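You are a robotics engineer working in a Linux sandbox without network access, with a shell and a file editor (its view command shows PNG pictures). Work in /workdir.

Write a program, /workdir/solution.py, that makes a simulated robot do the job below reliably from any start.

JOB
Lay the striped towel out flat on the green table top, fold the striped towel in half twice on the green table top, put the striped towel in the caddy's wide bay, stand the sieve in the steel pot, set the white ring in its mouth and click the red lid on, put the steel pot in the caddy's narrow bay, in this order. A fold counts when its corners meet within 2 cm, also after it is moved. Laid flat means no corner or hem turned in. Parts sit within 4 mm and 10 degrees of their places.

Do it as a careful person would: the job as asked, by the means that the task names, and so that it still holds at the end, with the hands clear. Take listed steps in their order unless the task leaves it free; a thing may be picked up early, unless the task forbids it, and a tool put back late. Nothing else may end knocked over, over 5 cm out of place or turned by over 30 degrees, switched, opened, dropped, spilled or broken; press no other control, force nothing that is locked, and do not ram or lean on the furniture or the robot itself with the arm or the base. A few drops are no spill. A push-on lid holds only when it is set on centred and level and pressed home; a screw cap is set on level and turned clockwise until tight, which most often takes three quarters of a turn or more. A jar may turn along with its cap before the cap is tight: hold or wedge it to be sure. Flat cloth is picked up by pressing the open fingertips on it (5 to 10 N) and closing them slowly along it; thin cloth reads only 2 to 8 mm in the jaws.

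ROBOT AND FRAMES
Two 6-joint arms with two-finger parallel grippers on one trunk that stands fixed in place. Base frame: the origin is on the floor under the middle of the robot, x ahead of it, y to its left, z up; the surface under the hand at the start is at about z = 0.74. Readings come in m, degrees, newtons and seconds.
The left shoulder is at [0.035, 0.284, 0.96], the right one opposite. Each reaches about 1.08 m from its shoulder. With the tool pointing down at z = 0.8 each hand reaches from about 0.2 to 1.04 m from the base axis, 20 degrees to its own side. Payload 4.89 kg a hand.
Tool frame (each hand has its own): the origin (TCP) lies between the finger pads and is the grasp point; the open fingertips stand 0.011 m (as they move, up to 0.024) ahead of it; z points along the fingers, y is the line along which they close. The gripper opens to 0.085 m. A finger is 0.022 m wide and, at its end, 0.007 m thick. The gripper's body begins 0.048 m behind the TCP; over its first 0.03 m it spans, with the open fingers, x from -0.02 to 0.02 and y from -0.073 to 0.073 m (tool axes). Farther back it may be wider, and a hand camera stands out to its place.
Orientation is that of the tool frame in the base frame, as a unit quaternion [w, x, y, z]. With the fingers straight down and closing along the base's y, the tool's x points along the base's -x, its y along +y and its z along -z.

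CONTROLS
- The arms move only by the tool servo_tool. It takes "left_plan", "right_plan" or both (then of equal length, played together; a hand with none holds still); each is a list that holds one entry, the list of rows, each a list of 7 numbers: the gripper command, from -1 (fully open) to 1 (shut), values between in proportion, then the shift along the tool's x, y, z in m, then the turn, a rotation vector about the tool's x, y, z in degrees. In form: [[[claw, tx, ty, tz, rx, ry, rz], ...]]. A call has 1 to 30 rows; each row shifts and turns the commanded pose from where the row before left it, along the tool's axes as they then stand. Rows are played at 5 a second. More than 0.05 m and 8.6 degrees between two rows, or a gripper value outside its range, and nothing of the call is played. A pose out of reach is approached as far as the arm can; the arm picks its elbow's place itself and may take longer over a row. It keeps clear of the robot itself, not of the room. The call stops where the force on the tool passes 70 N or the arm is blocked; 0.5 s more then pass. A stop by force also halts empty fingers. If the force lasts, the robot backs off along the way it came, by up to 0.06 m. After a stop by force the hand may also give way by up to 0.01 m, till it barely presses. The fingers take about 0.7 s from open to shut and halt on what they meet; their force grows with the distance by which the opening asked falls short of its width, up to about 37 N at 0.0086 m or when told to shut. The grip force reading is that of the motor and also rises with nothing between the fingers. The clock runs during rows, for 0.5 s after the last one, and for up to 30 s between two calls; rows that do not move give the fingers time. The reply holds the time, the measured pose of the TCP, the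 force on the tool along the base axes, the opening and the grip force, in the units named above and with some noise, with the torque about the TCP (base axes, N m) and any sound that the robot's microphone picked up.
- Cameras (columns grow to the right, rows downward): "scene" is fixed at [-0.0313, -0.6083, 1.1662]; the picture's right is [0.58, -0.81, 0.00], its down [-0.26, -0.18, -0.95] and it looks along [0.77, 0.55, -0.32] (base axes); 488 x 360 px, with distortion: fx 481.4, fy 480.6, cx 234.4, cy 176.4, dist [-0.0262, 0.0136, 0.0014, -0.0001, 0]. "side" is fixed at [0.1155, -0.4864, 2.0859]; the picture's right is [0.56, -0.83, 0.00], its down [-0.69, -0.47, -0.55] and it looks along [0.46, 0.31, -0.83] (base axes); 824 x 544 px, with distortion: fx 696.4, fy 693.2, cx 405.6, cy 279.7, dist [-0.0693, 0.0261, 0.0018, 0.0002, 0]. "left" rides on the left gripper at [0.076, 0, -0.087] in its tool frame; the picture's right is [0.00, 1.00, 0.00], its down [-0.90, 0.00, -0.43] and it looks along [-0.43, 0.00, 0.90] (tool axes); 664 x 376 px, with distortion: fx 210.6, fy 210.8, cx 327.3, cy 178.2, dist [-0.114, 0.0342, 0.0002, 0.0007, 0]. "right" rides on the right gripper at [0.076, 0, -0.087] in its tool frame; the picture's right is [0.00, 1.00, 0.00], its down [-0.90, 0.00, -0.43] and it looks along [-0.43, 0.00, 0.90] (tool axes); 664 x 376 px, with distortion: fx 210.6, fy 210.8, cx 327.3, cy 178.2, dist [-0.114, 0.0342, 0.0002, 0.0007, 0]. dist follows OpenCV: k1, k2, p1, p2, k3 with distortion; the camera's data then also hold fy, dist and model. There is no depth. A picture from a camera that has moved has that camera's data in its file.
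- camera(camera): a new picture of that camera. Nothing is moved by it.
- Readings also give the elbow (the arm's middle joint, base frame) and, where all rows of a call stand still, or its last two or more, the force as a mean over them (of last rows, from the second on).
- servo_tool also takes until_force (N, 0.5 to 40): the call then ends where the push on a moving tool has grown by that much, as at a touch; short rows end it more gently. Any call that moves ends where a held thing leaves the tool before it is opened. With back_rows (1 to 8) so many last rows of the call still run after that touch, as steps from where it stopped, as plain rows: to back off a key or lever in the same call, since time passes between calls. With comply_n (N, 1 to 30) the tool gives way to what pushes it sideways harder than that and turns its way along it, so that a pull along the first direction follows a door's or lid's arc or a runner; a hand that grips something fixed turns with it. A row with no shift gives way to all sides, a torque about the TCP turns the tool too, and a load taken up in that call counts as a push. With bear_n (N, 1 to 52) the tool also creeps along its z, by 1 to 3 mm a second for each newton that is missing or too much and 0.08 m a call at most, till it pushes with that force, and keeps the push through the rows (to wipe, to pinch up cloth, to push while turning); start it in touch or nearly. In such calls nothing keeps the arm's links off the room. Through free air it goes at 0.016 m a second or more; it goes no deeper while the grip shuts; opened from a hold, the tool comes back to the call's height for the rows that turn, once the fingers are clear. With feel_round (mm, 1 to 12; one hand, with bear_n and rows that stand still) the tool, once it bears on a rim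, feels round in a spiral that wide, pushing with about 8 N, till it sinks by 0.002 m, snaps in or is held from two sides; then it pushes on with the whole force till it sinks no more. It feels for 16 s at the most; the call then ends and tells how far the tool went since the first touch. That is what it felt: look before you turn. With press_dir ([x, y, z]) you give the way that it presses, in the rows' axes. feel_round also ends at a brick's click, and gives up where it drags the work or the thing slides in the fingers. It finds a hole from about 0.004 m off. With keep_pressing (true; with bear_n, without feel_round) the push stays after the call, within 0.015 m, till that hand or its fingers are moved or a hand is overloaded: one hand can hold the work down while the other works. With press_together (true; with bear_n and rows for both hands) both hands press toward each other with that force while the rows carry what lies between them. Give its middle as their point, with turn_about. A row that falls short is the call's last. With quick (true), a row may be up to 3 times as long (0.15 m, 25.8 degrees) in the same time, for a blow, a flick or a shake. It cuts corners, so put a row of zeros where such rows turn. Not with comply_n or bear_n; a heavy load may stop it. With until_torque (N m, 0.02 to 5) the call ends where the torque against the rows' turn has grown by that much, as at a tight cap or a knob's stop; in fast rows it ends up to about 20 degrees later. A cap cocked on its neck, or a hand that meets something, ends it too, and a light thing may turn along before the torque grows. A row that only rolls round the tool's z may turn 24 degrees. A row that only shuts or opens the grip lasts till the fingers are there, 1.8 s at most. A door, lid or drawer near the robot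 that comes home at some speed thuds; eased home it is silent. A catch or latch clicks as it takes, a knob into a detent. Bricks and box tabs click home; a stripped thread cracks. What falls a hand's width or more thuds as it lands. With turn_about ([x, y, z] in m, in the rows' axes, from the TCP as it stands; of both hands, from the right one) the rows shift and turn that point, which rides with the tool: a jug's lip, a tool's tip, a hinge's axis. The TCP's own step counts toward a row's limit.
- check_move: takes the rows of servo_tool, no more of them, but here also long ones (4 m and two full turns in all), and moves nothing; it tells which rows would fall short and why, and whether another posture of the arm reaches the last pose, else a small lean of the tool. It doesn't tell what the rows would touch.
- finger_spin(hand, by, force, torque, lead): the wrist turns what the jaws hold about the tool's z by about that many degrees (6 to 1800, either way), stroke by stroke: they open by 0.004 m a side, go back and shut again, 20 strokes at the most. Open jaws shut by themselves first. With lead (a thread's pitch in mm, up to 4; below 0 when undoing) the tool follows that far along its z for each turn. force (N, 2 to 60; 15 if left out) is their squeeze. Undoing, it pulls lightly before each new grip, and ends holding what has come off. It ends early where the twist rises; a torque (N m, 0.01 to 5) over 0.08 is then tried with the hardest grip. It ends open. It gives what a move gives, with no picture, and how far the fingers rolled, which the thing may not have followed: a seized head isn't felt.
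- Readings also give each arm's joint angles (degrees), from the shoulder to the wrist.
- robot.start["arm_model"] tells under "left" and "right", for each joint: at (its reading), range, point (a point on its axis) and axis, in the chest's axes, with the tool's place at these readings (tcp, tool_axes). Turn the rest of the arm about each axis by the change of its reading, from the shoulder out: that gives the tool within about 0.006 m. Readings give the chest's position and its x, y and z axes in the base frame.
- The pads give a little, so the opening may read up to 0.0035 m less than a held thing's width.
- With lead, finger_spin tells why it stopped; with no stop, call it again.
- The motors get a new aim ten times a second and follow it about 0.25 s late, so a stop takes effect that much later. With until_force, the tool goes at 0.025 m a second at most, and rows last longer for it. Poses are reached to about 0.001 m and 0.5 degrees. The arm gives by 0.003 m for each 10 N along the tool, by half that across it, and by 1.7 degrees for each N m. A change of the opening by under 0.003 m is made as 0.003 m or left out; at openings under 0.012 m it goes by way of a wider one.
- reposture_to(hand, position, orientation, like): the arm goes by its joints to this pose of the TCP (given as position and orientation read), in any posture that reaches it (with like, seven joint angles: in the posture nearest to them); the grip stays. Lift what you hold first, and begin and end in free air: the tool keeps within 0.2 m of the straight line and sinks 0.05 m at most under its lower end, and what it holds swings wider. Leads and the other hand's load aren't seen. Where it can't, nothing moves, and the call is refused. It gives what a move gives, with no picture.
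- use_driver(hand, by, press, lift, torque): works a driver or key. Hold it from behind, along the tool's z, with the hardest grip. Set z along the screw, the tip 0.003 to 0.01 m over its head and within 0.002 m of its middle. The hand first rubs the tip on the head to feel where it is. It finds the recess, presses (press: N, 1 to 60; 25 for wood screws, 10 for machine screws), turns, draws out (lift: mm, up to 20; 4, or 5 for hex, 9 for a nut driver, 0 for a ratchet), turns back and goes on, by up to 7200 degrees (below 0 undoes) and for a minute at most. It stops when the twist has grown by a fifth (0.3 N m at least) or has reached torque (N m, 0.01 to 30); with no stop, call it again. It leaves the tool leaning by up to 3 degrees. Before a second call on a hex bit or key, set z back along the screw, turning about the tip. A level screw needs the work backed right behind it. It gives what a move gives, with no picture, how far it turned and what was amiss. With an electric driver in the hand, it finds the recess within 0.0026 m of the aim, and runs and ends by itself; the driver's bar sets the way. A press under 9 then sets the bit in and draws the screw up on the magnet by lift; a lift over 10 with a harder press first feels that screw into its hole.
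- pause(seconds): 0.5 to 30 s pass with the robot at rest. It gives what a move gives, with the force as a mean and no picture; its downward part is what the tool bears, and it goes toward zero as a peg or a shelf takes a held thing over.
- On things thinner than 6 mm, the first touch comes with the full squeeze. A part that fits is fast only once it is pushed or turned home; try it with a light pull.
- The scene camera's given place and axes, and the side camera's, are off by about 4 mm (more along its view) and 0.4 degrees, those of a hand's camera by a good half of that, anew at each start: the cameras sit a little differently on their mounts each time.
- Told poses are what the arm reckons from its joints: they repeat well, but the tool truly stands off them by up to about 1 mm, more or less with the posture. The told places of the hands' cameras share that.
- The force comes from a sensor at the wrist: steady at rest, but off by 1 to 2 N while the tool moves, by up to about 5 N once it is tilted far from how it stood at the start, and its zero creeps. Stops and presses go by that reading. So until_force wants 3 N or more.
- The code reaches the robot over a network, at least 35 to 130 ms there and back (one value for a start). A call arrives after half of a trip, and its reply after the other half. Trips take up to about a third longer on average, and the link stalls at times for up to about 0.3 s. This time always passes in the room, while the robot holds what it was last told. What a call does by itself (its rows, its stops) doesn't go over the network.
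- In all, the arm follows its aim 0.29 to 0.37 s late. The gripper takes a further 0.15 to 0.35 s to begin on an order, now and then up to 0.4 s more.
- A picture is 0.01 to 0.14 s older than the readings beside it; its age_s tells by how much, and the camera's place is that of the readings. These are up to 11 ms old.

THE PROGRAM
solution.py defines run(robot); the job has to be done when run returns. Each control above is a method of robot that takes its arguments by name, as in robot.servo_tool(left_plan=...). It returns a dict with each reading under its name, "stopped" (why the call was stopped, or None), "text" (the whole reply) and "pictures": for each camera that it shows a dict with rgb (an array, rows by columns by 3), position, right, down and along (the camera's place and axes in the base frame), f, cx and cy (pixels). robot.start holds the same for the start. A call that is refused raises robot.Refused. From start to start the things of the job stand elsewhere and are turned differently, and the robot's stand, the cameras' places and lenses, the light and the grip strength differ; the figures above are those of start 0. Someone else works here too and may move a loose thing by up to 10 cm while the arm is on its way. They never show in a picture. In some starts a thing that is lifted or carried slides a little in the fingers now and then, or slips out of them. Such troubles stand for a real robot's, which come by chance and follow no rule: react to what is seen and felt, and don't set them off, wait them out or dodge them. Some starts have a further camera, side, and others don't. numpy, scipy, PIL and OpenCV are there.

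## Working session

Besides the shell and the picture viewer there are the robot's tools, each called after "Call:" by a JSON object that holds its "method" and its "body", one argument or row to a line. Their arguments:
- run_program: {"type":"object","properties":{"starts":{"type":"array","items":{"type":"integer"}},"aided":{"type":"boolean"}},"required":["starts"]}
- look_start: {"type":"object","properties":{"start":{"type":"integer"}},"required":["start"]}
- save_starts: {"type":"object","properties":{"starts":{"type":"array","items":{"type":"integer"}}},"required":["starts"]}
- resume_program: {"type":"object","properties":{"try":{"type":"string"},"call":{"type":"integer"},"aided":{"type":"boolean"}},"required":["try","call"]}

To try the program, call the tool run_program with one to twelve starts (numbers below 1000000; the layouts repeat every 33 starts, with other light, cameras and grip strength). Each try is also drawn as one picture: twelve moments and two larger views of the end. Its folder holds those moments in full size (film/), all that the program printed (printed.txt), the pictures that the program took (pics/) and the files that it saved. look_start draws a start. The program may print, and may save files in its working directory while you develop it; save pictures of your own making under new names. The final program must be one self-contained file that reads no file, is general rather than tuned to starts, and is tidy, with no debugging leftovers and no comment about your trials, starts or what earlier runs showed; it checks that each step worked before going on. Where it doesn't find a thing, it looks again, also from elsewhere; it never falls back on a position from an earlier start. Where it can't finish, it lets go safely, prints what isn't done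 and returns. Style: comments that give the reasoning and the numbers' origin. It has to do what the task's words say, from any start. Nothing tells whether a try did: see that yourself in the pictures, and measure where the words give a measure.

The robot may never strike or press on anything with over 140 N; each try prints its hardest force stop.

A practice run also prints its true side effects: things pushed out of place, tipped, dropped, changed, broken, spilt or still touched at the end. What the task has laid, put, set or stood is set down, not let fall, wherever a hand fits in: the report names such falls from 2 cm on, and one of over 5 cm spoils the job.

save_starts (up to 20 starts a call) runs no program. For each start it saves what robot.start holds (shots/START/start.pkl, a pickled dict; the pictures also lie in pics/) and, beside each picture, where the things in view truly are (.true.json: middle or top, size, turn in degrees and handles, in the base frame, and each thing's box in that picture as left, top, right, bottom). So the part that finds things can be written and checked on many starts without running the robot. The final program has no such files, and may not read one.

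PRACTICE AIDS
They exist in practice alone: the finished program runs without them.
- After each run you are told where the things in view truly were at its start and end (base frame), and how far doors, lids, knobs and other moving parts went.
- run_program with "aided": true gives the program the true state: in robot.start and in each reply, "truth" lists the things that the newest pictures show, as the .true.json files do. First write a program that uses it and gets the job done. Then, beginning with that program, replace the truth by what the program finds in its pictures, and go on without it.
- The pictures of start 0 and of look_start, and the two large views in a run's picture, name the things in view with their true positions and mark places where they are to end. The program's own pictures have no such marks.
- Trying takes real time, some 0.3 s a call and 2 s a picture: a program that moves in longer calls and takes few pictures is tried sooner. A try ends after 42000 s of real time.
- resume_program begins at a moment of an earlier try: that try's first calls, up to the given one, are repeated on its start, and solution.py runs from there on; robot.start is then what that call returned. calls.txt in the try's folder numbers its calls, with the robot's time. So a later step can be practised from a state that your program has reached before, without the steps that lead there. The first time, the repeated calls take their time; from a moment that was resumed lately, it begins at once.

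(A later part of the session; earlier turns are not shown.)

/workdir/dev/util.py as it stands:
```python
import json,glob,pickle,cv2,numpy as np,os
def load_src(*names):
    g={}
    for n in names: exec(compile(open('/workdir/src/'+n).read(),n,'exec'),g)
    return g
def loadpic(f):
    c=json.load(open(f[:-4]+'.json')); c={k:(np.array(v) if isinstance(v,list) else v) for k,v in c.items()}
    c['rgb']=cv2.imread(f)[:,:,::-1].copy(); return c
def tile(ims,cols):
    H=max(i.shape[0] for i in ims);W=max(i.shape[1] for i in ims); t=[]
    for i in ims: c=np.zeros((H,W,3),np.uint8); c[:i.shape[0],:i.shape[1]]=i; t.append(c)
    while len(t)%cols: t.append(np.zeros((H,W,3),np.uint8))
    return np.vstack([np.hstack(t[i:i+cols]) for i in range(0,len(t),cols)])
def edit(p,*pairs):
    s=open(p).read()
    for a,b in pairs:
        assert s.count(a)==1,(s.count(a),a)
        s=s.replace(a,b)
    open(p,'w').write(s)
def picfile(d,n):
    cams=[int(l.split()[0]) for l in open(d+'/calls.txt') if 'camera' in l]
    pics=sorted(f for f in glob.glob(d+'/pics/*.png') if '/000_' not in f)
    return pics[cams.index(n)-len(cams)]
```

```bash
cd /workdir && sed -n 1030,1405p solution.py
```

```text
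        def leaning(ahead, height, lean, rows):
            return To(*tip_pose(crease + ahead * inward, height, hand_axes(yaw, lean, bearing(sideways))), rows=rows)

        if not self.travel({hand: [upright(0, 0.05, 0.044, 1), To()], **{h: [PARKED[h]] for h in HANDS if h != hand}}):
            return
        # The fingertips close 3 mm over the flat cloth, so they catch only what stands up.
        arms.move({hand: [upright(0, 0.02, 0.044, 2), upright(0, 0.005, 0.044, 2), To(), To(opening=0, rows=5), To(rows=4)]})
        if self.holding(hand):
            # At this height and lean the wrist stays 10 cm over the table, clear of the parts.
            bent = To(*hem_pose(hand, crease + 0.11 * inward, 0.15, 75, sideways, side))
            arms.move({hand: [upright(0.02, 0.06, 0, 3), bent, To(rows=5), leaning(0.04, 0.08, 45, 1), leaning(-0.003, 0.02, 30, 4), To()]})
        self.set_down([hand], at(-inward, 0.5))

    def laid_out(self, towel, ragged=0.0):
        """Whether the towel is flat, with a long hem to the table's edge and clear of the other things."""
        near_right, near_left = towel.frame()[:2]
        return towel.shaped(1, ragged) and near_left[1] - near_right[1] > 0.95 * TOWEL_LONG and self.in_lane(near_left, near_right)

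    def nearly_flat(self, towel):
        """Whether it is laid out but for its corners; one that is turned in leaves a gap of 2 cm."""
        return self.laid_out(towel, ragged=0.015)

    def smooth(self, towel, curled):
        """Bends back the curled corners of a towel that is otherwise flat, and lays it over by its
        faces. That draws the pinched corners flat, and brings up one that was turned under."""
        for corner in curled:
            self.uncurl(corner)
        if curled:
            towel = self.look(self.middle)
        if not self.nearly_flat(towel):
            return towel
        near_right, near_left, far_left, far_right = towel.frame()
        self.lay_by_faces(near_left, near_right, unit(far_left + far_right - near_left - near_right), towel.curled())
        return self.look(self.middle)

    def spread(self, towel):
        """Lays the towel out from a long hem until it is flat. Where none shows, or where that has
        stopped helping, it is hung by a corner and laid out afresh."""
        patience, smoothings = 4, 5
        while self.arms.reply["time_s"] < TIME_FOR_TOWEL:
            flat = self.laid_out(towel)
            if smoothings and self.nearly_flat(towel):
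                # Far corners that a pinch has just left standing mostly come flat by being laid over.
                curled = [c for c in towel.curled() if c.inward[0] > 0 or not self.pinched]
                if flat and not (curled or self.pinched):
                    return towel
                towel, smoothings = self.smooth(towel, curled), smoothings - 1
                continue
            if flat:
                return towel
            before = towel.area
            hems = [e for e in towel.long_hems(towel.corners()) if all(p.possible() for p in hem_pinches(e))]
            if hems and patience > 0:
                self.lay_by_hem(hems[0])
                towel = self.look(self.middle)
                patience -= 1 if towel.area > min(before + 0.008, 0.88 * TOWEL_LONG * TOWEL_SHORT) else 2
            else:
                towel, patience, smoothings = self.start_afresh(towel), 4, max(smoothings, 3)
        raise Trouble("the towel doesn't lie flat")

    # ---- taking a hem by its faces. A pinch leaves a crease that stands up by 2 cm; this leaves none.

    def over(self, starts, layers, opening=0.0):
        """Brings the fingertips 5 cm over {hand: (xy, yaw)}."""
        return self.travel({h: [To(*low_pose(h, xy, layers * LAYER + 0.05, yaw, opening), opening), To()]
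                            for h, (xy, yaw) in starts.items()})

    def slide(self, paths, layers):
        """Presses the fingertips on the cloth and slides it along {hand: [(xy, yaw), ...]}. The pads
        grip it better than the layers grip each other, and those better than the table."""
        arms = self.arms

        def station(hand, place, height, rows):
            return To(*low_pose(hand, place[0], layers * PRESSED + height, place[1], arms.opening[hand]), rows=rows)

        # bear_n creeps slowly, so the rows themselves go as deep as the arm gives under its 5 N.
        arms.move({h: [station(h, path[0], 0.02, 2), station(h, path[0], 0.005, 2)] for h, path in paths.items()})
        arms.move({h: [station(h, path[0], -0.001, 1), To(rows=2)] + [station(h, p, -0.001, 3) for p in path[1:]] + [To()]
                   for h, path in paths.items()}, bear_n=5)
        arms.move({h: [To(arms.aim[h][0] + 0.015 * UP), To(arms.aim[h][0] + 0.06 * UP)] for h in paths})

    def take_at_edge(self, holds, corners, depth, layers, curled=()):
        """Draws the near hem a little over the table's edge and takes it by its faces; `depth` leads
        from that hem to the far one. Gives the fingertips' places; [] if a grip was bad, None if a
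        corner wasn't where it had been seen."""
        inward, along = unit(depth), across(unit(depth))
        yaws = [bearing(inward) + 90 * k.side for k in holds]
        # A single hand pulls on the middle of the folded towel's width, so as not to turn it.
        presses = [0.045 * inward + k.side * (0.025 if len(holds) > 1 else TOWEL_SHORT / 4) * along for k in holds]
        self.over({k.hand: (c + p, yaw) for k, c, p, yaw in zip(holds, corners, presses, yaws)}, layers)
        pictures = [self.close_up(k.hand) for k in holds]
        seen = [corner_near(picture, c, -inward - k.side * along, TABLE_Z + layers * LAYER, self.front)
                for picture, k, c in zip(pictures, holds, corners)]
        for i, corner in enumerate(corners):
            # A curled corner doesn't show where its hems meet, so the other one tells where the hem is.
            if any(dist(corner, c.xy) < 0.01 for c in curled) and seen[1 - i] is not None:
                seen[i] = corner + (seen[1 - i] - corners[1 - i]) * AHEAD
        if any(s is None or dist(s, c) > 0.02 for s, c in zip(seen, corners)):
            return None
        # Each hand goes by the edge as its own camera sees it.
        fronts = [edge_near(picture, self.front, s[1] - 0.03 * k.side) for picture, k, s in zip(pictures, holds, seen)]
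        self.front = float(np.mean(fronts))
        grips = [s + k.side * k.inset * along for k, s in zip(holds, seen)]
        overhang = OVERHANG[layers] + self.further
        self.bite = overhang - GAP
        if len(holds) > 1:
            swing, y = -bearing(inward), (grips[0][1] + grips[1][1]) / 2
            goals = [np.array([x - overhang, y - k.side * dist(*grips) / 2]) for k, x in zip(holds, fronts)]
        else:
            # Askew, one side of the finger comes nearer to the edge than its middle.
            x = fronts[0] - overhang - 0.011 * abs(inward[1])
            swing, goals = 0, [grips[0] + (x - grips[0][0]) / inward[0] * inward]
        spin = turn(UP, swing)[:2, :2]
        paths = {k.hand: [(s + p, yaw), (goal + spin @ (s + p - grip), yaw + swing)]
                 for k, s, p, yaw, grip, goal in zip(holds, seen, presses, yaws, grips, goals)}
        self.slide(paths, layers)
        inward = spin @ inward
        places = [goal + self.bite * inward for goal in goals]
        if self.scoop(holds, places, inward, layers):
            return places
        # Pushed, cloth buckles, so it is pulled back on to the table by its far end.
        far = (dist(depth, 0) - 0.09) * inward
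        paths = {h: [(path[-1][0] + far + k * inward, path[-1][1]) for k in (0, 0.045)] for h, path in paths.items()}
        self.over({h: path[0] for h, path in paths.items()}, layers)
        self.slide(paths, layers)
        return []

    def scoop(self, holds, places, inward, layers):
        """An overhanging hem droops by up to 45 degrees and doesn't slide on the pads. So the lower
        finger goes in under it, lifts it level, and stays there while the other comes down on it."""
        arms, wide = self.arms, 0.055 + 0.005 * layers
        # Four layers that are gripped level and then bent up slide 8 mm on each other; gripped with
        # their ends bent up by 30 degrees, they come down again as they were.
        flattest = 60 if layers == 4 else 90
        near, under, shut, away = {}, {}, {}, {}
        for k, place in zip(holds, places):
            lean = next(a for a in range(flattest, 0, -2) if wrist_pitch(k.hand, *hem_pose(k.hand, place - 0.03 * inward, 0, a, inward, k.side)) < 268)

            def lower_finger(back, height, opening, rows, asked=None):
                p, axes = hem_pose(k.hand, place - back * inward, height, lean, inward, k.side)
                p = p + opening / 2 * axes[:, 1] * np.sign(axes[2, 1]) + (tip_length(0) - tip_length(opening)) * axes[:, 2]
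                return To(p, axes, opening if asked is None else asked, rows)

            high = To(*hem_pose(k.hand, place - 0.04 * inward, 0.08, 35, inward, k.side), wide)
            # The top is 25 mm thick; any lower, the fingertip could hook under it.
            near[k.hand] = [high, lower_finger(0.028, -0.023, wide, 2), To()]
            under[k.hand] = [lower_finger(-0.002, -0.023, wide, 3), To(), lower_finger(0, 0.001, wide, 4)]
            # The gripper follows some two rows later than the arm, so it is sent off as much earlier.
            shut[k.hand] = [To(opening=2 / 3 * wide, rows=2), lower_finger(0, 0.001, wide / 3, 4, 0), lower_finger(0, layers * LAYER / 2, 0, 2), To()]
            away[k.hand] = [To(opening=wide), To(at(place - 0.06 * inward, TABLE_Z + 0.01), rows=3), high]
        arms.move(near, quick=True)
        if arms.move(under):
            arms.move(shut)
            if any(arms.width(h) > 0.0065 for h in shut):
                arms.pause()
            # A hem that drooped too far has rolled up in the jaws and reads 9 mm or more. Too little
            # means that a layer was too short to be caught.
            rolled = max(map(arms.width, shut)) > 0.0065 + 0.0005 * layers
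            if not rolled and min(map(arms.width, shut)) > LEAST_GRIP[layers]:
                self.further = 0.0
                return True
            self.further = np.clip(self.further + (-0.003 if rolled else 0.003), -0.005, 0.006)
        arms.move(away)
        return False

    @staticmethod
    def lift(hold, place, inward, height, ahead=0.0):
        """The way up from the edge. The fingers keep in line with the cloth, which hangs as a chain does."""
        return [To(*hem_pose(hold.hand, place + ahead * h / height * inward, h, lean, inward, hold.side), rows=3)
                for h, lean in ((0.03, 48), (0.075, 28), (height, 12))]

    def set_down(self, hands, way):
        """Opens and draws the jaws off a hem that is held just over its place. The lower finger lays it over."""
        arms, way = self.arms, 0.028 * unit(way)
        arms.move({h: [To(opening=0.02), To(), To(arms.aim[h][0] + way, rows=4), To(arms.aim[h][0] + way + 0.05 * UP, rows=2)]
                   for h in hands})

    # ---- folding

    def fold_over(self, towel, holds, layers, beyond):
        """Folds the near end of the towel onto its far end, and `beyond` past it."""
        arms, level = self.arms, TABLE_Z + layers * LAYER
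        near_right, near_left, far_left, far_right = towel.frame()
        depth = (far_left + far_right - near_left - near_right) / 2
        inward, half = unit(depth), dist(depth, 0) / 2
        places = self.take_at_edge(holds, [near_right if k.side > 0 else near_left for k in holds], depth, layers)
        if not places:
            return
        inward = AHEAD if len(holds) > 1 else inward
        along, hands = across(inward), [k.hand for k in holds]
        free = half - self.bite

        def station(k, xy, height, lean, rows):
            return To(*hem_pose(k.hand, xy, 2 * layers * LAYER + height, lean, inward, k.side), rows=rows)

        ways = {}
        for k, p in zip(holds, places):
            # Lifting the hem by half the length draws the far end in, so the crease comes 3 cm from the edge.
            crease = p + (0.03 + GAP) * inward
            ways[k.hand] = self.lift(k, p, inward, 1.08 * half) + [
                station(k, crease + 0.25 * free * inward, 0.93 * free, -5, 3),
                station(k, crease + 0.55 * free * inward, 0.68 * free, -20, 3),
                station(k, crease + (free - 0.04) * inward, 0.055, -30, 3), To()]
        if not (arms.move(ways) and self.holding(*hands)):
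            return self.put_down()
        # The lower corners are in view now, and each hand goes by its own.
        ways, corners = {}, []
        for k, p in zip(holds, places):
            guess = p + (0.03 + GAP + half) * inward - k.side * k.inset * along
            corner = corner_near(self.close_up(k.hand), guess, inward - k.side * along, level, self.front)
            corners.append(guess if corner is None else corner)
            # The sag of the overhang draws its corners in by 3 mm before the jaws close. The curve that
            # the cloth hangs in puts the hem 2 mm further; the right hand, less leant, leaves it 2 mm short.
            short = 0.002 if k.hand == "right" else -0.002
            end = corners[-1] + k.side * (k.inset - 0.003) * along + (beyond + short - self.bite) * inward
            ways[k.hand] = [station(k, end - 0.01 * inward, ABOVE + 0.02, -30, 3), station(k, end, ABOVE, -30, 3), To()]
        arms.move(ways)
        self.set_down(hands, at(inward, 0))
        if layers == 1:
            self.stroke(holds, corners)

    def stroke(self, holds, corners):
        """Passes the fingertips outward over the corners of the first fold, as one that has stayed curled
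        up would be turned in by the second. They keep 5 mm over flat cloth, which the pads would drag."""
        ways = {}
        for k, corner in zip(holds, corners):
            outward = unit([1, -k.side])
            ways[k.hand] = [To(*low_pose(k.hand, corner - back * outward, 2 * LAYER + height, 90 * k.side), 0, rows)
                            for back, height, rows in ((0.055, 0.04, 3), (0.055, 0.011, 2), (0.035, 0.005, 2), (0.008, 0.005, 2), (0.008, 0.05, 2))]
        self.arms.move(ways)

    def fold(self, towel, holds, layers, beyond=0.0):
        """Gives the towel after a fold, which is tried again as long as it leaves the towel as it was."""
        for _ in range(3):
            self.fold_over(towel, holds, layers, beyond)
            towel = self.look(np.array([self.front + 0.135, towel.centre[1]]), 1.02 if layers == 1 else 0.98, 2 * layers)
            if not (self.laid_out(towel) if layers == 1 else self.end_on(towel)):
                break
        return towel

    @staticmethod
    def end_on(towel):
        """Whether the towel is folded once and points at the table's edge."""
        near_right, _, _, far_right = towel.frame()
        return towel.shaped(2) and far_right[0] - near_right[0] > 0.92 * TOWEL_LONG

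    def corner_height(self, towel):
        """How high the four corners stand after the second fold. From above, one that has curled up
        looks flat; seen from 22 degrees over the table, it stands out against the green."""
        corner, axes = towel.frame()[3], hand_axes(0, 45)
        self.travel({"left": [To(at(corner - 0.2 * AHEAD, TABLE_Z + 0.08) - axes @ EYE, axes), To()]})
        height = height_at(self.close_up("left"), corner)
        return height

    def turn_strip(self, towel):
        """Turns the once folded towel under both hands, so that its right end comes to the table's edge."""
        near_right, near_left, far_left, far_right = towel.frame()
        length = (near_left + far_left - near_right - far_right) / 2
        start, span = (near_right + far_right) / 2 + 0.045 * unit(length), dist(length, 0) - 0.08
        # The left arm has to pass the right wrist. In the arm model that leaves 6 cm at least if the
        # strip ends at this y, 8 degrees askew, and each hand presses 2.2 cm to its own side.
        y, askew, aside = np.clip(0.17, self.right + 0.1, self.left - 0.15), 8, 0.022
        paths = {"left": [], "right": []}
        for part in np.linspace(0, 1, 6):
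            angle = bearing(length) + part * (askew - bearing(length))
            along = heading(angle)
            # The end's near corner slides along just behind the edge.
            x = self.front + 0.01 + along @ [0.045, TOWEL_SHORT / 4]
            xy = start + [min(1, 2 * part), part] * (np.array([x, y]) - start)
            paths["right"].append((xy - aside * across(along), angle))
            paths["left"].append((xy + span * along + aside * across(along), angle))
        self.over({h: path[0] for h, path in paths.items()}, 2, 0.05)
        self.slide(paths, 2)
        return self.look(np.array([self.front + 0.22, y + 0.02]), 1.13, 2)

    # ---- putting away

    def turn_packet(self, towel):
        """Turns the folded towel under the left hand's open fingertips until its hems face the table's
        edge. Carried by its crease, its layers would fan out and come down up to 15 mm apart."""
        for _ in range(3):
            if not towel.shaped(4) or self.hems_on(towel):
                break
            by = wrap(180 - bearing(towel.open_end()))
            goal = np.array([self.front + 0.035 + TOWEL_LONG / 4, np.clip(0.15, self.right + 0.16, self.left - 0.16)])
            # The wrist turns as far to the one side of straight ahead as to the other.
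            yaws = np.linspace(-by / 2, by / 2, 2 + int(abs(by)) // 50)
            path = [(towel.centre, yaws[0])] + [(goal, yaw) for yaw in yaws[1:]]
            self.over({"left": path[0]}, 4, 0.07)
            self.slide({"left": path}, 4)
            towel = self.look(goal, 0.98, 4)
        return towel

    @staticmethod
    def hems_on(towel):
        """Whether the towel is folded twice and lies with its hems square to the table's edge."""
        return towel.shaped(4) and towel.open_end() @ AHEAD < -0.993 and towel.centre[1] < RIGHT_HANDS_REACH

    def carry_to(self, towel, caddy):
        """Lays the folded towel in the wide bay, crease first. False if it wasn't lifted."""
        arms = self.arms
        near_right, near_left, far_left, far_right = towel.frame()
        depth = (far_left + far_right - near_left - near_right) / 2
        inward, length, width = unit(depth), dist(depth, 0), dist(near_left + far_left, near_right + far_right) / 2
        # As near to the four corners, which are on the left, as it can be held and still hang straight.
        aside = 0.012
        hold = Hold("right", -1, width / 2 - aside)
        places = self.take_at_edge([hold], [near_left], depth, 4)
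        if not places:
            return False
        along = across(caddy.narrow_side)
        along = along * np.sign(along[0])
        hang = length - self.bite
        # The fingertips end 57 mm from the near wall, leaning by 22 degrees at most. That leaves the
        # crease 1 cm short of the far wall, and the finger's links clear of a pot in front of the caddy.
        end = caddy.wide_bay - (WIDE_BAY_SIZE[0] / 2 - 0.057) * along + aside * across(along)

        def station(ahead, height, lean, rows):
            return To(*hem_pose("right", end + ahead * along, CADDY_FLOOR + height, lean, along, hold.side), rows=rows)

        # The crease is carried 9 cm high, over the tallest of the parts.
        way = self.lift(hold, places[0], inward, hang + 0.02, ahead=0.1)
        way.append(To(*hem_pose("right", places[0] + 0.14 * inward, hang + 0.09, 5, inward, hold.side), rows=3))
        way += [station(0.22, hang + 0.085, 5, 14), To(rows=2)]
        if arms.move({"right": way}) and self.holding("right"):
            # It comes down behind the far wall and is drawn in over it along the curve of a dragged
            # chain. With any slack, the lowest layer would bulge out backward and stay so.
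            arms.move({"right": [station(0.22, hang + 0.005, 5, 4), station(0.18, 0.17, 10, 4), station(0.117, 0.13, 15, 4), station(0.06, 0.09, 22, 4),
                                 station(0.015, 0.048, 22, 4), station(0, 3 * LAYER + ABOVE, 22, 3), To()]})
            # The way back is upward, as the bay's wall is close behind.
            self.set_down(["right"], at(-along, 1))
        else:
            self.put_down()
        return True

    def stow(self, towel):
        """Gives the towel as it lies after it has been put in the wide bay, and whether it is neatly inside."""
        for _ in range(3):
            towel = self.turn_packet(towel)
            if not self.hems_on(towel):
                return towel, False
            self.park("left")
            if self.carry_to(towel, self.find_caddy()):
                break
            towel = self.look(towel.centre, 0.98, 4)
        caddy = self.find_caddy()
        towel = Towel(Map(caddy.picture, TABLE_Z + CADDY_FLOOR + 4 * LAYER))
        if towel.found and caddy.holds(towel.rim):
            return towel, towel.shaped(4)
        return self.look(self.middle), False

    # ---- the whole

    def do(self):
        """Whenever a check fails, the towel is shaken out and begun again."""
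        towel = self.survey()
        for attempt in range(5):
            towel = self.spread(self.start_afresh(towel) if attempt else towel)
            towel = self.fold(towel, [Hold("left", -1, FOLD_INSET), Hold("right", 1, FOLD_INSET)], 1)
            if not towel.shaped(2):
                continue
            towel = self.turn_strip(towel)
            if not self.end_on(towel):
                continue
            # Laying the folded towel in the bay takes its upper half back by 3 mm; most of that is
            # given in advance.
            towel = self.fold(towel, [Hold("left", 1, FOLD_INSET)], 2, beyond=0.002)
            # The lowest corner is 1 mm up; with 1 cm between them sideways, the top one may stand this high.
            if not towel.shaped(4) or self.corner_height(towel) > 0.0175:
                continue
            towel, neat = self.stow(towel)
            if neat:
                return
        raise Trouble("the towel's corners don't meet")
```

```bash
cd /workdir && sed -n 1405,1875p solution.py
```

```text
# ----------------------------------------------------------------------------------------------
# Seeing the round parts and the caddy
# ----------------------------------------------------------------------------------------------

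class Part:
    """A round part. `face` is the height of the circle that outlines it from above, `width` what
    the jaws close on, and `bite` how far the fingertips go down past its top."""

    def __init__(self, name, radius, face, height, width, bite):
        self.name, self.radius, self.face = name, radius, face
        self.height, self.width, self.bite = height, width, bite


# Measured on the parts. The sieve is held by its knob; the ring by its 8 mm flange alone, so that
# the fingertips stay over the pot's rim.
SIEVE = Part("sieve", 0.019, 0.006, 0.049, 0.012, 0.007)
RING = Part("ring", 0.024, 0.014, 0.014, 0.048, 0.0065)
LID = Part("lid", 0.027, 0.021, 0.021, 0.054, 0.015)
POT = Part("pot", 0.024, 0.056, 0.056, 0.048, 0.025)

# The caddy's outer size, rim and floor heights, and its divider and bays as offsets from its middle.
CADDY_SIZE, CADDY_RIM, CADDY_FLOOR = 0.26, 0.032, 0.005
DIVIDER, NARROW_BAY, WIDE_BAY = 0.0525, 0.09, -0.037
WIDE_BAY_SIZE = (0.248, 0.174)

# The right hand works no further left than this, well away from the parked left one.
RIGHT_HANDS_SIDE = 0.15


def around(xy, half):
    return xy[0] - half, xy[0] + half, xy[1] - half, xy[1] + half


def band_share(view, layer, inner, outer):
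    """For every place, the share of the band between two radii round it that lies on the layer."""
    n = int(view.px(outer)) + 1
    r = np.hypot(*np.mgrid[-n:n + 1, -n:n + 1]) * view.cell
    kernel = ((r >= inner) & (r <= outer)).astype(np.float32)
    share = cv2.filter2D(layer.astype(np.float32), -1, kernel / kernel.sum(), borderType=cv2.BORDER_CONSTANT)
    return np.clip(share, 0, 1)


def spot(picture, part, foot=TABLE_Z):
    """Where a part with its foot at that height is, to about 2 mm, or None.

    It is a disc of its own size and colour. The ring is light and has a hole. The pot has a grey rim
    round whatever it mirrors. Glare may bleach the sieve's disc, but some brass always shows.
    """
    view = Map(picture, foot + part.face, around(picture["position"], 0.33), 0.0015)
    grey = view.seen & (view.green > -0.9) & (view.green < 0.55) & (np.abs(view.warm) < 0.33)
    other = view.seen & ~view.table & ~view.red
    colour, r = {SIEVE: other, POT: other, LID: view.seen & view.red, RING: grey & (view.light > -0.1)}[part], part.radius

    def share(layer, inner, outer, enough=1.0):
        return np.minimum(1, band_share(view, layer, inner, outer) / enough)

    score = share(colour, r - 0.0045, r - 0.0015) * share(~(grey if part is POT else colour), r + 0.002, r + 0.007)
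    score *= share(~colour, 0, 0.45 * r, 0.3) if part is RING else share(colour, 0, 0.45 * r) ** 3
    if part is POT:
        score *= share(grey, r - 0.003, r - 0.001)
    if part is SIEVE:
        score *= share(view.brass, 0, 0.03, 0.03)
    if part is not LID:
        score *= share(view.table, r + 0.002, r + 0.012, 0.6)
    best = np.unravel_index(score.argmax(), score.shape)
    return view.place(best) if score[best] > 0.5 else None


def centre(picture, part, xy, foot=TABLE_Z):
    """The middle of the part's outline to about 0.2 mm, in a picture from right above it.

    Along each ray the edge is where the colour has gone half the way from the part's to the table's.
    The mix of channels is about zero for any grey, so that highlights on metal don't move the edge.
    """
    mix = cv2.GaussianBlur(picture["rgb"].astype(np.float32), (0, 0), 0.5) @ np.float32(
        [1, -0.9, 0] if part is SIEVE else [0.5, -1, 0.5])
    rays = np.array([heading(a) for a in range(0, 360, 4)])
    radii = part.radius + np.linspace(-0.003, 0.004, 36)
    for _ in range(3):
        points = np.dstack([xy + rays[:, None] * radii[:, None], np.full((len(rays), len(radii)), foot + part.face)])
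        profile = cv2.remap(mix, np.nan_to_num(project(picture, points)).astype(np.float32), None, cv2.INTER_LINEAR)
        inside, outside = profile[:, :5].mean(1), profile[:, -6:].mean(1)
        step = np.maximum(inside - outside, 1e-3)
        edge = radii[0] + np.clip((profile - outside[:, None]) / step[:, None], 0, 1).mean(1) * np.ptp(radii)
        # Rays that end on the floor or on a neighbour have less contrast, and are left out.
        good = step > 0.5 * np.median(step)
        model = np.column_stack([rays, np.ones(len(rays))])
        for _ in range(3):
            fit = np.linalg.lstsq(model[good], edge[good], rcond=None)[0]
            miss = np.abs(model @ fit - edge)
            good &= miss <= 3 * np.median(miss[good]) + 1e-4
        xy = xy + fit[:2]
    return xy


def fallen_sieve(picture):
    """The top of the disc of a sieve that lies on its side, and the way from there to its knob; or None.
    Lying, it is a brass T whose foot is some 3.5 cm from its middle; standing, it has a radius of 2 cm."""
    view = Map(picture, TABLE_Z + SIEVE.radius, around(picture["position"], 0.25), 0.001)
    for blob in blobs(grow(shrink(view.brass & view.seen, 2), 2), 0.0003 / view.cell ** 2):
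        middle = view.xy[blob].mean(0)
        out = np.linalg.norm(view.xy[blob] - middle, axis=1)
        if 0.024 < out.max() < 0.045:
            way = unit(view.xy[blob][out > out.max() - 0.003].mean(0) - middle)
            return middle - 0.009 * way, way
    return None


class Caddy:
    """The caddy in a picture from above it: a brown square on the table, with a divider off its middle."""

    def __init__(self, picture):
        self.picture = picture
        view = Map(picture, TABLE_Z + CADDY_RIM, (0.5, 1.26, -0.6, RIGHT_HANDS_SIDE + 0.1))
        wood = view.seen & (view.warm > 0.45) & (np.abs(view.green - 0.1) < 0.5) & view.top()
        squares = []
        for blob in blobs(grow(shrink(wood, 1), 1), 0.01 / view.cell ** 2):
            middle, size, angle = cv2.minAreaRect(outline(blob).astype(np.float32))
            squares.append((np.abs(np.array(size) * view.cell - CADDY_SIZE).max(), middle, angle))
        miss, middle, angle = min(squares, default=(1, None, None))
        self.found = bool(squares)
        self.whole = miss < 0.012
        if not self.found:
            return
        self.centre = view.place(middle)
        offsets, along = np.meshgrid(DIVIDER + np.linspace(-0.014, 0.014, 15), np.linspace(-0.1, 0.1, 50))

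        def ridge(side):
            """How strongly a light line with dark flanks runs across the caddy on that side."""
            xy = self.centre + offsets[..., None] * side + along[..., None] * across(side)
            return np.ptp(np.median(view.sample(view.light, xy), 0)) * (view.sample(wood, xy).mean() > 0.5)

        self.narrow_side = max((heading(angle + a) for a in range(0, 360, 90)), key=ridge)
        self.narrow_bay = self.centre + NARROW_BAY * self.narrow_side
        self.wide_bay = self.centre + WIDE_BAY * self.narrow_side

    def holds(self, places):
        """Whether all these places are within the wide bay's walls."""
        offsets = (places - self.wide_bay) @ np.array([across(self.narrow_side), self.narrow_side]).T
        return bool((np.abs(offsets) < np.array(WIDE_BAY_SIZE) / 2 + 0.004).all())

    def rim(self):
        corners = [self.centre + CADDY_SIZE / 2 ** 0.5 * heading(bearing(self.narrow_side) + a) for a in range(45, 406, 90)]
        return np.concatenate([np.linspace(a, b, 27) for a, b in zip(corners, corners[1:])])


# ----------------------------------------------------------------------------------------------
# Putting the pot together, with the right hand
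# ----------------------------------------------------------------------------------------------

EYE_HEIGHT = 0.18       # of the camera over what it measures; the held sieve then clears the pot by 3 cm

# Where each part's foot is once it is in place, over the pot's own foot: the sieve on the pot's floor,
# the ring with its skirt in the mouth, the lid over the ring.
SEAT = {SIEVE: 0.004, RING: 0.05, LID: 0.047}


class PotJob:
    def __init__(self, arms):
        self.arms = arms
        self.bias = np.zeros(2)         # the camera's error, along the tool's x and y
        self.seen_at = {}
        self.caddy = None
        self.top = POT                  # the uppermost part of the pot as far as it is built
        self.picture = self.load = None
        self.offset = self.sunk = 0.0
        self.snapped = False

    def go(self, *way, **options):
        whole = self.arms.move({"right": list(way)}, **options)
        self.snapped |= any(word in self.arms.heard() for word in ("snap", "click"))
        return whole

    def yaw(self):
        return 45 + wrap(bearing(self.arms.aim["right"][1][:, 1]) - 135)

    def foot(self, part):
        return TABLE_Z + (SEAT.get(part, 0) if part is self.top else 0)

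    # ---- looking

    def look_down(self, xy, z, yaw, opening=None):
        """A picture with the camera right over xy at height z."""
        p, axes = carry_pose("right", (xy[0], min(xy[1], RIGHT_HANDS_SIDE), z) - hand_axes(yaw) @ EYE, yaw)
        now = self.arms.aim["right"][0]
        clear = min(p[2], TABLE_Z + 0.14)
        rise = [To(at(now, clear)), To()] if now[2] < clear - 0.01 else []
        self.go(*rise, To(p, axes, opening), To(), quick=not self.load)
        self.picture = self.arms.picture("right")
        return self.picture

    def find_caddy(self):
        """The caddy, seen from just inside its near wall: from there its outline is its rim alone."""
        guesses = [self.caddy] if self.caddy else [Caddy(self.arms.robot.start["pictures"][h]) for h in HANDS[::-1]]
        places = [c.centre for c in guesses if c.found] + [(0.85, y) for y in (-0.25, 0.0)]
        for xy in places:
            for z in (1.12, 1.15):
                caddy = Caddy(self.look_down(np.array(xy) - [0.1, 0], z, 0, OPEN))
                if not caddy.found:
                    break
                self.caddy = caddy
                if caddy.whole and dist(caddy.centre, self.picture["position"][:2]) < 0.18:
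                    return caddy
                xy = caddy.centre
        raise Trouble("the caddy wasn't found")

    def locate(self, part, yaw=None):
        """The part's middle, measured from right above it; it is searched for if it isn't where it was."""
        foot, yaw = self.foot(part), np.clip(self.yaw(), -90, 90) if yaw is None else yaw
        lookouts = [(0.68, -0.22), (0.7, -0.02), (0.66, -0.35), (0.8, -0.2), (0.78, 0.15)]
        xy = self.seen_at.get(part)
        for _ in range(12):
            if xy is not None:
                picture = self.look_down(xy, foot + part.face + EYE_HEIGHT, yaw)
            elif lookouts:
                picture = self.look_down(lookouts.pop(0), TABLE_Z + 0.32, 0)
            else:
                break
            aimed, xy = xy, spot(picture, part, foot)
            # At the end of its reach the hand leans, and that takes the camera up to 3 cm off its aim.
            if aimed is not None and xy is not None and dist(xy, aimed) < 0.012 and dist(xy, picture["position"][:2]) < 0.04:
                self.seen_at[part] = centre(picture, part, xy, foot) - hand_axes(yaw)[:2, :2] @ self.bias
                return self.seen_at[part]
            fallen = fallen_sieve(picture) if part is SIEVE and xy is None else None
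            if fallen:
                xy = self.stand_up(fallen[0])
            elif aimed is None:
                for other in (SIEVE, RING, LID, POT):
                    place = spot(picture, other, self.foot(other))
                    self.seen_at[other] = self.seen_at.get(other) if place is None else place
        raise Trouble(f"the {part.name} wasn't found standing on the table")

    def calibrate(self):
        """The camera sits some 2 mm off its stated place. That error turns with the hand, so half the
        difference between two opposite looks at the pot gives it."""
        for _ in range(3):
            places = [self.locate(POT, yaw) for yaw in (-90, 90)]
            if dist(*places) < 0.016:
                self.bias = hand_axes(90)[:2, :2].T @ (places[1] - places[0]) / 2
                self.seen_at[POT] = np.mean(places, 0)
                return
        raise Trouble("the pot didn't stay where it was seen")

    def clear_yaw(self, part, xy):
        """The closing line that keeps the fingers' links (6.5 cm to each side) clear of the neighbours."""
        things = [(p, 0) for p in self.caddy.rim()]
        for other in (SIEVE, RING, LID, POT):
            place = spot(self.picture, other, self.foot(other))
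            if place is not None and dist(place, xy) > 0.03:
                things.append((place, other.radius))

        def room(yaw):
            line = xy + np.outer(np.linspace(-0.055, 0.055, 12), heading(yaw + 90))
            gap = min(np.linalg.norm(line - p, axis=1).min() - r for p, r in things)
            return min(gap, 0.035) - 2e-5 * abs(yaw - self.yaw())

        return max(range(-90, 91, 10), key=room)

    # ---- handling

    def grip_height(self, part, foot):
        return foot + part.height - part.bite + tip_length(part.width)

    def height(self):
        return self.arms.pose("right")[0][2]

    def holds(self, part):
        """The pads give, so the opening reads up to 3.5 mm under the width."""
        return -0.005 < self.arms.width("right") - part.width < 0.002

    def home_in(self, xy, z):
        """Takes out what the rows' rounding has left; the arm doesn't answer to less than 0.6 mm."""
        miss = at(xy, z) - self.arms.pose("right")[0]
        if np.abs(miss[:2]).max() > 0.0006:
            self.go(To(self.arms.aim["right"][0] + 0.8 * miss))

    def lower(self, z):
        """Goes straight down to z or to the first touch; True if there was no touch."""
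        return self.go(To(self.arms.aim["right"][0] + (z - self.height()) * UP), until_force=4)

    def release(self, part):
        self.load = None
        # Inside the pot's 43 mm mouth the fingers have room to open by 5 mm.
        self.go(To(opening=part.width + (0.005 if part is SIEVE else 0.012)))
        self.go(To(at(self.arms.aim["right"][0], max(self.height() + 0.03, TABLE_Z + 0.11)), rows=3))

    def pick(self, part):
        xy = self.locate(part)
        axes, z = hand_axes(self.clear_yaw(part, xy)), self.grip_height(part, self.foot(part))
        above = z + part.bite + 0.007
        self.go(To(at(xy, max(z + 0.06, TABLE_Z + 0.11)), axes, part.width + 0.016), To(at(xy, above), rows=2), To())
        self.home_in(xy, above)
        if self.lower(z):
            self.go(To(opening=part.width + 0.003), To(opening=0), To())
            if self.holds(part):
                # The jaws centre the part along their closing line; across it, it stays where it was.
                p, axes = self.arms.pose("right")
                self.load, self.offset = part, (xy - p[:2]) @ axes[:2, 0]
                self.sunk = z - p[2]
                return True
        self.release(part)
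        return False

    def stand_up(self, xy):
        """Takes the fallen sieve by the faces of its disc, which stands 36 mm high and so over most of
        what it may have rolled against, and stands it where the towel lay. Gives where it is then."""
        fallen = fallen_sieve(self.look_down(xy, TABLE_Z + EYE_HEIGHT, 0))
        if not fallen:
            return None
        xy, way = fallen
        side, z = -1 if way[1] > 0 else 1, TABLE_Z + 0.027 + tip_length(SIEVE.face)
        self.go(To(at(xy, z + 0.08), hand_axes(bearing(way) + 90 * side), 0.024), To(at(xy, z + 0.04)), To())
        if self.lower(z):
            self.go(To(opening=0.01), To(opening=0), To())
        if abs(self.arms.width("right") - SIEVE.face) > 0.003:
            self.release(SIEVE)
            return xy
        # Leant by 52 degrees, the lower finger still has room under the disc, and the sieve is 38
        # degrees off upright; it rights itself from up to about 60.
        place = np.array([self.caddy.centre[0] - 0.18, RIGHT_HANDS_SIDE - 0.04])
        p, axes = hem_pose("right", place, 0.035, 52, AHEAD, side)
        self.go(To(at(xy, z + 0.07)), To(at(place, z + 0.07), hand_axes(90 * side)), To(p, axes), To())
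        self.lower(self.height() - 0.025)
        self.go(To(opening=0.016), To(), To(self.arms.aim["right"][0] - 0.04 * axes[:, 2], rows=6))
        return place

    def put_back(self, part):
        """Stands the held part where it was taken from."""
        xy, z = self.seen_at[part], self.grip_height(part, self.foot(part))
        self.go(To(at(self.arms.aim["right"][0], TABLE_Z + 0.15)), To(at(xy, TABLE_Z + 0.15)), To(at(xy, z + 0.02)))
        self.lower(z - 0.015)
        self.release(part)

    def let_go(self):
        if self.load:
            self.put_back(self.load)

    def set_on(self, part):
        """Lowers the held part onto the pot; True if it has gone down to its seat."""
        xy = self.locate(self.top)
        if not self.holds(part):
            return False
        xy = xy - self.offset * self.arms.aim["right"][1][:2, 0]
        seat = self.grip_height(part, TABLE_Z + SEAT[part]) - self.sunk
        above = self.grip_height(part, self.foot(self.top) + self.top.height + 0.005)
        self.go(To(at(xy, above + 0.015)), To(at(xy, above), rows=2), To())
        self.home_in(xy, above)
        if part is SIEVE:
            # The fingers thicken 7 mm above their tips and would jam in the mouth, so they stop 4 mm
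            # inside it, and the sieve settles the last 6 mm by itself.
            self.lower(seat + 0.006)
            return self.holds(part) and self.height() - seat < 0.01
        if self.lower(seat - 0.006):
            # Nothing was in the way, so the pot isn't there any more.
            return False
        # The play is under half a millimetre, so the way in is mostly found by feel; the lid has to
        # find it twice, over the ring and over the pot's rim.
        for _ in range(3):
            if self.holds(part) and 0.004 < self.height() - seat < 0.02:
                self.go(To(rows=5), bear_n=8, feel_round=3)
        return self.holds(part) and self.height() - seat < 0.004

    def press(self, newtons):
        """Bears down, then takes back the arm's give of 0.3 mm for each newton."""
        self.go(To(rows=6), bear_n=newtons)
        self.go(To(self.arms.aim["right"][0] + 0.0003 * newtons * UP))

    def touch_top(self, opening, newtons):
        """Presses the fingertips on the uppermost part; gives how far it stands over its seat."""
        xy = self.seen_at[self.top]
        z = self.foot(self.top) + self.top.height + tip_length(opening)
        self.go(To(at(xy, z + 0.04), opening=opening), To(rows=4), To(at(xy, z + 0.012)))
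        self.lower(z - 0.004)
        self.press(newtons)
        proud = self.height() - z
        self.go(To(at(xy, z + 0.04)))
        return proud

    def seated(self, part, under):
        """Whether the part is in its place: by a look at the pot, and for ring and lid by a push."""
        if part is SIEVE:
            xy = self.locate(POT)
            knob = Map(self.picture, TABLE_Z + SEAT[SIEVE] + SIEVE.height, around(xy, 0.006), 0.0005)
            return (knob.warm > 0.27).mean() > 0.3
        foot = TABLE_Z + SEAT[part]
        xy = spot(self.look_down(self.seen_at[under], foot + part.face + EYE_HEIGHT, self.yaw()), part, foot)
        if xy is None:
            return False
        self.top, self.seen_at[part] = part, xy
        self.locate(part)
        if part is RING:
            # Opened by 32 mm, the fingertips stand on its flange.
            return self.touch_top(0.032, 8) < 0.002
        return self.snapped or self.touch_top(0, 50) < 0.002

    def fit(self, part, under):
        """Takes a part to its seat on the part under it."""
        for _ in range(6):
            if self.load is not part and not self.pick(part):
                continue
            self.top, self.snapped = under, False
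            down = self.set_on(part)
            if down and part is LID:
                # It begins to slide in the jaws at about 30 N; more is given with the fingertips.
                self.press(22)
            if not down and self.holds(part):
                self.put_back(part)
                continue
            # One that has slipped out of the fingers may have come down on the pot, too.
            self.release(part)
            if self.seated(part, under):
                return
        raise Trouble(f"the {part.name} isn't seated")

    def assemble(self):
        self.find_caddy()
        self.calibrate()
        for part, under in ((SIEVE, POT), (RING, POT), (LID, RING)):
            self.fit(part, under)

    def stow(self):
        """Lifts the pot by its lid, which also tries the lid, and stands it in the narrow bay."""
        foot = TABLE_Z + CADDY_FLOOR + SEAT[LID]
        for _ in range(4):
            caddy = self.find_caddy()
            if not self.pick(LID):
                continue
            floor = self.grip_height(LID, foot) - self.sunk
            xy, clear = caddy.narrow_bay - hand_axes(0)[:2, :2] @ self.bias, floor + CADDY_RIM + 0.01
            self.go(To(at(self.arms.aim["right"][0], clear), rows=3), To(at(xy, clear), rows=8), To())
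            if not self.holds(LID):
                self.release(LID)
                continue
            if self.lower(floor - 0.006):
                # Nothing has met the floor, so the lid has come off by itself.
                self.seen_at[RING] = self.seen_at[LID]
                self.fit(LID, RING)
                continue
            if self.height() > floor + 0.012:
                self.put_back(LID)
                continue
            self.release(LID)
            place = spot(self.look_down(xy, foot + LID.face + EYE_HEIGHT, self.yaw()), LID, foot)
            if place is not None and abs((place - xy) @ caddy.narrow_side) < 0.015:
                return
        raise Trouble("the pot isn't in the narrow bay")


# ----------------------------------------------------------------------------------------------
# The job
# ----------------------------------------------------------------------------------------------

def run(robot):
    arms = Arms(robot)
    pot = PotJob(arms)
    towel = TowelJob(arms, pot.find_caddy)
    steps = [("folding the towel and putting it in the wide bay", towel.do, towel.put_down),
             ("putting the pot together", pot.assemble, pot.let_go),
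             ("putting the pot in the narrow bay", pot.stow, pot.let_go)]
    for done, (_, step, let_go) in enumerate(steps):
        try:
            step()
        except (Trouble, robot.Refused) as trouble:
            print(f"Stopped, as {trouble}. Not done:", "; ".join(name for name, *_ in steps[done:]))
            arms.aim_at_readings()
            let_go()
            break
    else:
        print("The job is done.")
    towel.park(*HANDS)
```

```bash
cd /workdir && grep -n "F1\|shaped\|sides\|FLAT" runs/052_start357/log.txt | head -30; ls runs/052_start357/pics | sed -n 1,80p | tr '\n' ' '; grep -n "def picfile" -A12 dev/util.py; grep -n "def loadpic" -A14 dev/util.py; grep -n "def tile" -A14 dev/util.py; grep -n "def load_src" -A12 dev/util.py
```

```text
182:FLAT
380:FLAT
601:[332] t=615.9 +4.3 5 rows {'bear_n': 8, 'feel_round': 3} | r [0.7153, -0.1445, 0.8192] e=[1.3, 1.1, -5.9] F=[-1.1, -0.5, 6.6] w=0.046 !! stopped in row 5 (right hand): it sank and bears again, or is held from two sides; the commanded pose is now the measured one the right tool went since the first touch: [0.0012, 0.0008, -0.0057] stopped in row 5 (right hand): it sank and bears again, or is held from two sides; the commanded pose is now the measured one
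641:[354] t=655.6 +11.0 5 rows {'bear_n': 8, 'feel_round': 3} | r [0.7191, -0.1423, 0.8138] e=[2.5, 0.9, -8.5] F=[-0.5, -0.4, 7.6] w=0.053 !! stopped in row 5 (right hand): it sank and bears again, or is held from two sides; the commanded pose is now the measured one the right tool went since the first touch: [0.0025, 0.0013, -0.008] stopped in row 5 (right hand): it sank and bears again, or is held from two sides; the commanded pose is now the measured one
000_left.json 000_left.png 000_right.json 000_right.png 000_scene.json 000_scene.png 000_side.json 000_side.png 002_left.json 002_left.png 004_left.json 004_left.png 013_right.json 013_right.png 026_left.json 026_left.png 040_left.json 040_left.png 042_left.json 042_left.png 053_left.json 053_left.png 063_right.json 063_right.png 075_left.json 075_left.png 079_left.json 079_left.png 080_right.json 080_right.png 087_left.json 087_left.png 088_right.json 088_right.png 091_left.json 091_left.png 092_right.json 092_right.png 099_left.json 099_left.png 107_left.json 107_left.png 109_left.json 109_left.png 110_right.json 110_right.png 117_left.json 117_left.png 118_right.json 118_right.png 120_left.json 120_left.png 121_right.json 121_right.png 128_left.json 128_left.png 132_left.json 132_left.png 133_right.json 133_right.png 140_left.json 140_left.png 141_right.json 141_right.png 143_left.json 143_left.png 144_right.json 144_right.png 146_left.json 146_left.png 147_right.json 147_right.png 149_left.json 149_left.png 150_right.json 150_right.png 153_left.json 153_left.png 154_right.json 154_right.png 20:def picfile(d,n):
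21-    cams=[int(l.split()[0]) for l in open(d+'/calls.txt') if 'camera' in l]
22-    pics=sorted(f for f in glob.glob(d+'/pics/*.png') if '/000_' not in f)
23-    return pics[cams.index(n)-len(cams)]
6:def loadpic(f):
7-    c=json.load(open(f[:-4]+'.json')); c={k:(np.array(v) if isinstance(v,list) else v) for k,v in c.items()}
8-    c['rgb']=cv2.imread(f)[:,:,::-1].copy(); return c
9-def tile(ims,cols):
10-    H=max(i.shape[0] for i in ims);W=max(i.shape[1] for i in ims); t=[]
11-    for i in ims: c=np.zeros((H,W,3),np.uint8); c[:i.shape[0],:i.shape[1]]=i; t.append(c)
12-    while len(t)%cols: t.append(np.zeros((H,W,3),np.uint8))
13-    return np.vstack([np.hstack(t[i:i+cols]) for i in range(0,len(t),cols)])
14-def edit(p,*pairs):
15-    s=open(p).read()
16-    for a,b in pairs:
17-        assert s.count(a)==1,(s.count(a),a)
18-        s=s.replace(a,b)
19-    open(p,'w').write(s)
20-def picfile(d,n):
9:def tile(ims,cols):
10-    H=max(i.shape[0] for i in ims);W=max(i.shape[1] for i in ims); t=[]
11-    for i in ims: c=np.zeros((H,W,3),np.uint8); c[:i.shape[0],:i.shape[1]]=i; t.append(c)
12-    while len(t)%cols: t.append(np.zeros((H,W,3),np.uint8))
13-    return np.vstack([np.hstack(t[i:i+cols]) for i in range(0,len(t),cols)])
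14-def edit(p,*pairs):
15-    s=open(p).read()
16-    for a,b in pairs:
17-        assert s.count(a)==1,(s.count(a),a)
18-        s=s.replace(a,b)
19-    open(p,'w').write(s)
20-def picfile(d,n):
21-    cams=[int(l.split()[0]) for l in open(d+'/calls.txt') if 'camera' in l]
22-    pics=sorted(f for f in glob.glob(d+'/pics/*.png') if '/000_' not in f)
23-    return pics[cams.index(n)-len(cams)]
2:def load_src(*names):
3-    g={}
4-    for n in names: exec(compile(open('/workdir/src/'+n).read(),n,'exec'),g)
5-    return g
6-def loadpic(f):
7-    c=json.load(open(f[:-4]+'.json')); c={k:(np.array(v) if isinstance(v,list) else v) for k,v in c.items()}
8-    c['rgb']=cv2.imread(f)[:,:,::-1].copy(); return c
9-def tile(ims,cols):
10-    H=max(i.shape[0] for i in ims);W=max(i.shape[1] for i in ims); t=[]
11-    for i in ims: c=np.zeros((H,W,3),np.uint8); c[:i.shape[0],:i.shape[1]]=i; t.append(c)
12-    while len(t)%cols: t.append(np.zeros((H,W,3),np.uint8))
13-    return np.vstack([np.hstack(t[i:i+cols]) for i in range(0,len(t),cols)])
14-def edit(p,*pairs):
```

```bash
cd /workdir && grep -n "def corner_height" -A10 src/d_towel.py; grep -n "held = held" -B3 -A3 src/d_towel.py; cat dev/build.py
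```

```text
659:    def corner_height(self, towel):
660-        """How high the four corners stand after the second fold. From above, one that has curled up
661-        looks flat; seen from 22 degrees over the table, it stands out against the green."""
662-        corner, axes = towel.frame()[3], hand_axes(0, 45)
663-        self.travel({"left": [To(at(corner - 0.2 * AHEAD, TABLE_Z + 0.08) - axes @ EYE, axes), To()]})
664-        height = height_at(self.close_up("left"), corner)
665-        log('height', height)  #DBG
666-        return height
667-
668-    def turn_strip(self, towel):
669-        """Turns the once folded towel under both hands, so that its right end comes to the table's edge."""
262-        """With one hand or none left on the towel, it is laid along the table and let go."""
263-        arms = self.arms
264-        held = [h for h in HANDS if self.holding(h)]
265:        held = held[:1]
266-        self.travel({h: [To(opening=0.04), PARKED[h]] for h in HANDS if h not in held})
267-        for hand in held:
268-            if trailing or self.trail(hand, np.clip(self.yaw(hand), -90, 90)):
import sys,re
final='final' in sys.argv
main=[a for a in sys.argv[1:] if a.endswith('.py')] or ['src/y_main.py']
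import glob
parts=sorted(f for f in glob.glob('/workdir/src/[0a-x]_*.py'))+main+([] if final else ['/workdir/src/z_debug.py'])
s=''
for f in parts:
    t=open(f).read()
    if final: t=''.join(l for l in t.splitlines(True) if not l.rstrip().endswith('#DBG'))
    s+=t.rstrip('\n')+'\n\n\n'
s=s.rstrip('\n')+'\n'
compile(s,'solution.py','exec'); open('/workdir/solution.py','w').write(s); print(len(s.splitlines()),'lines')
```

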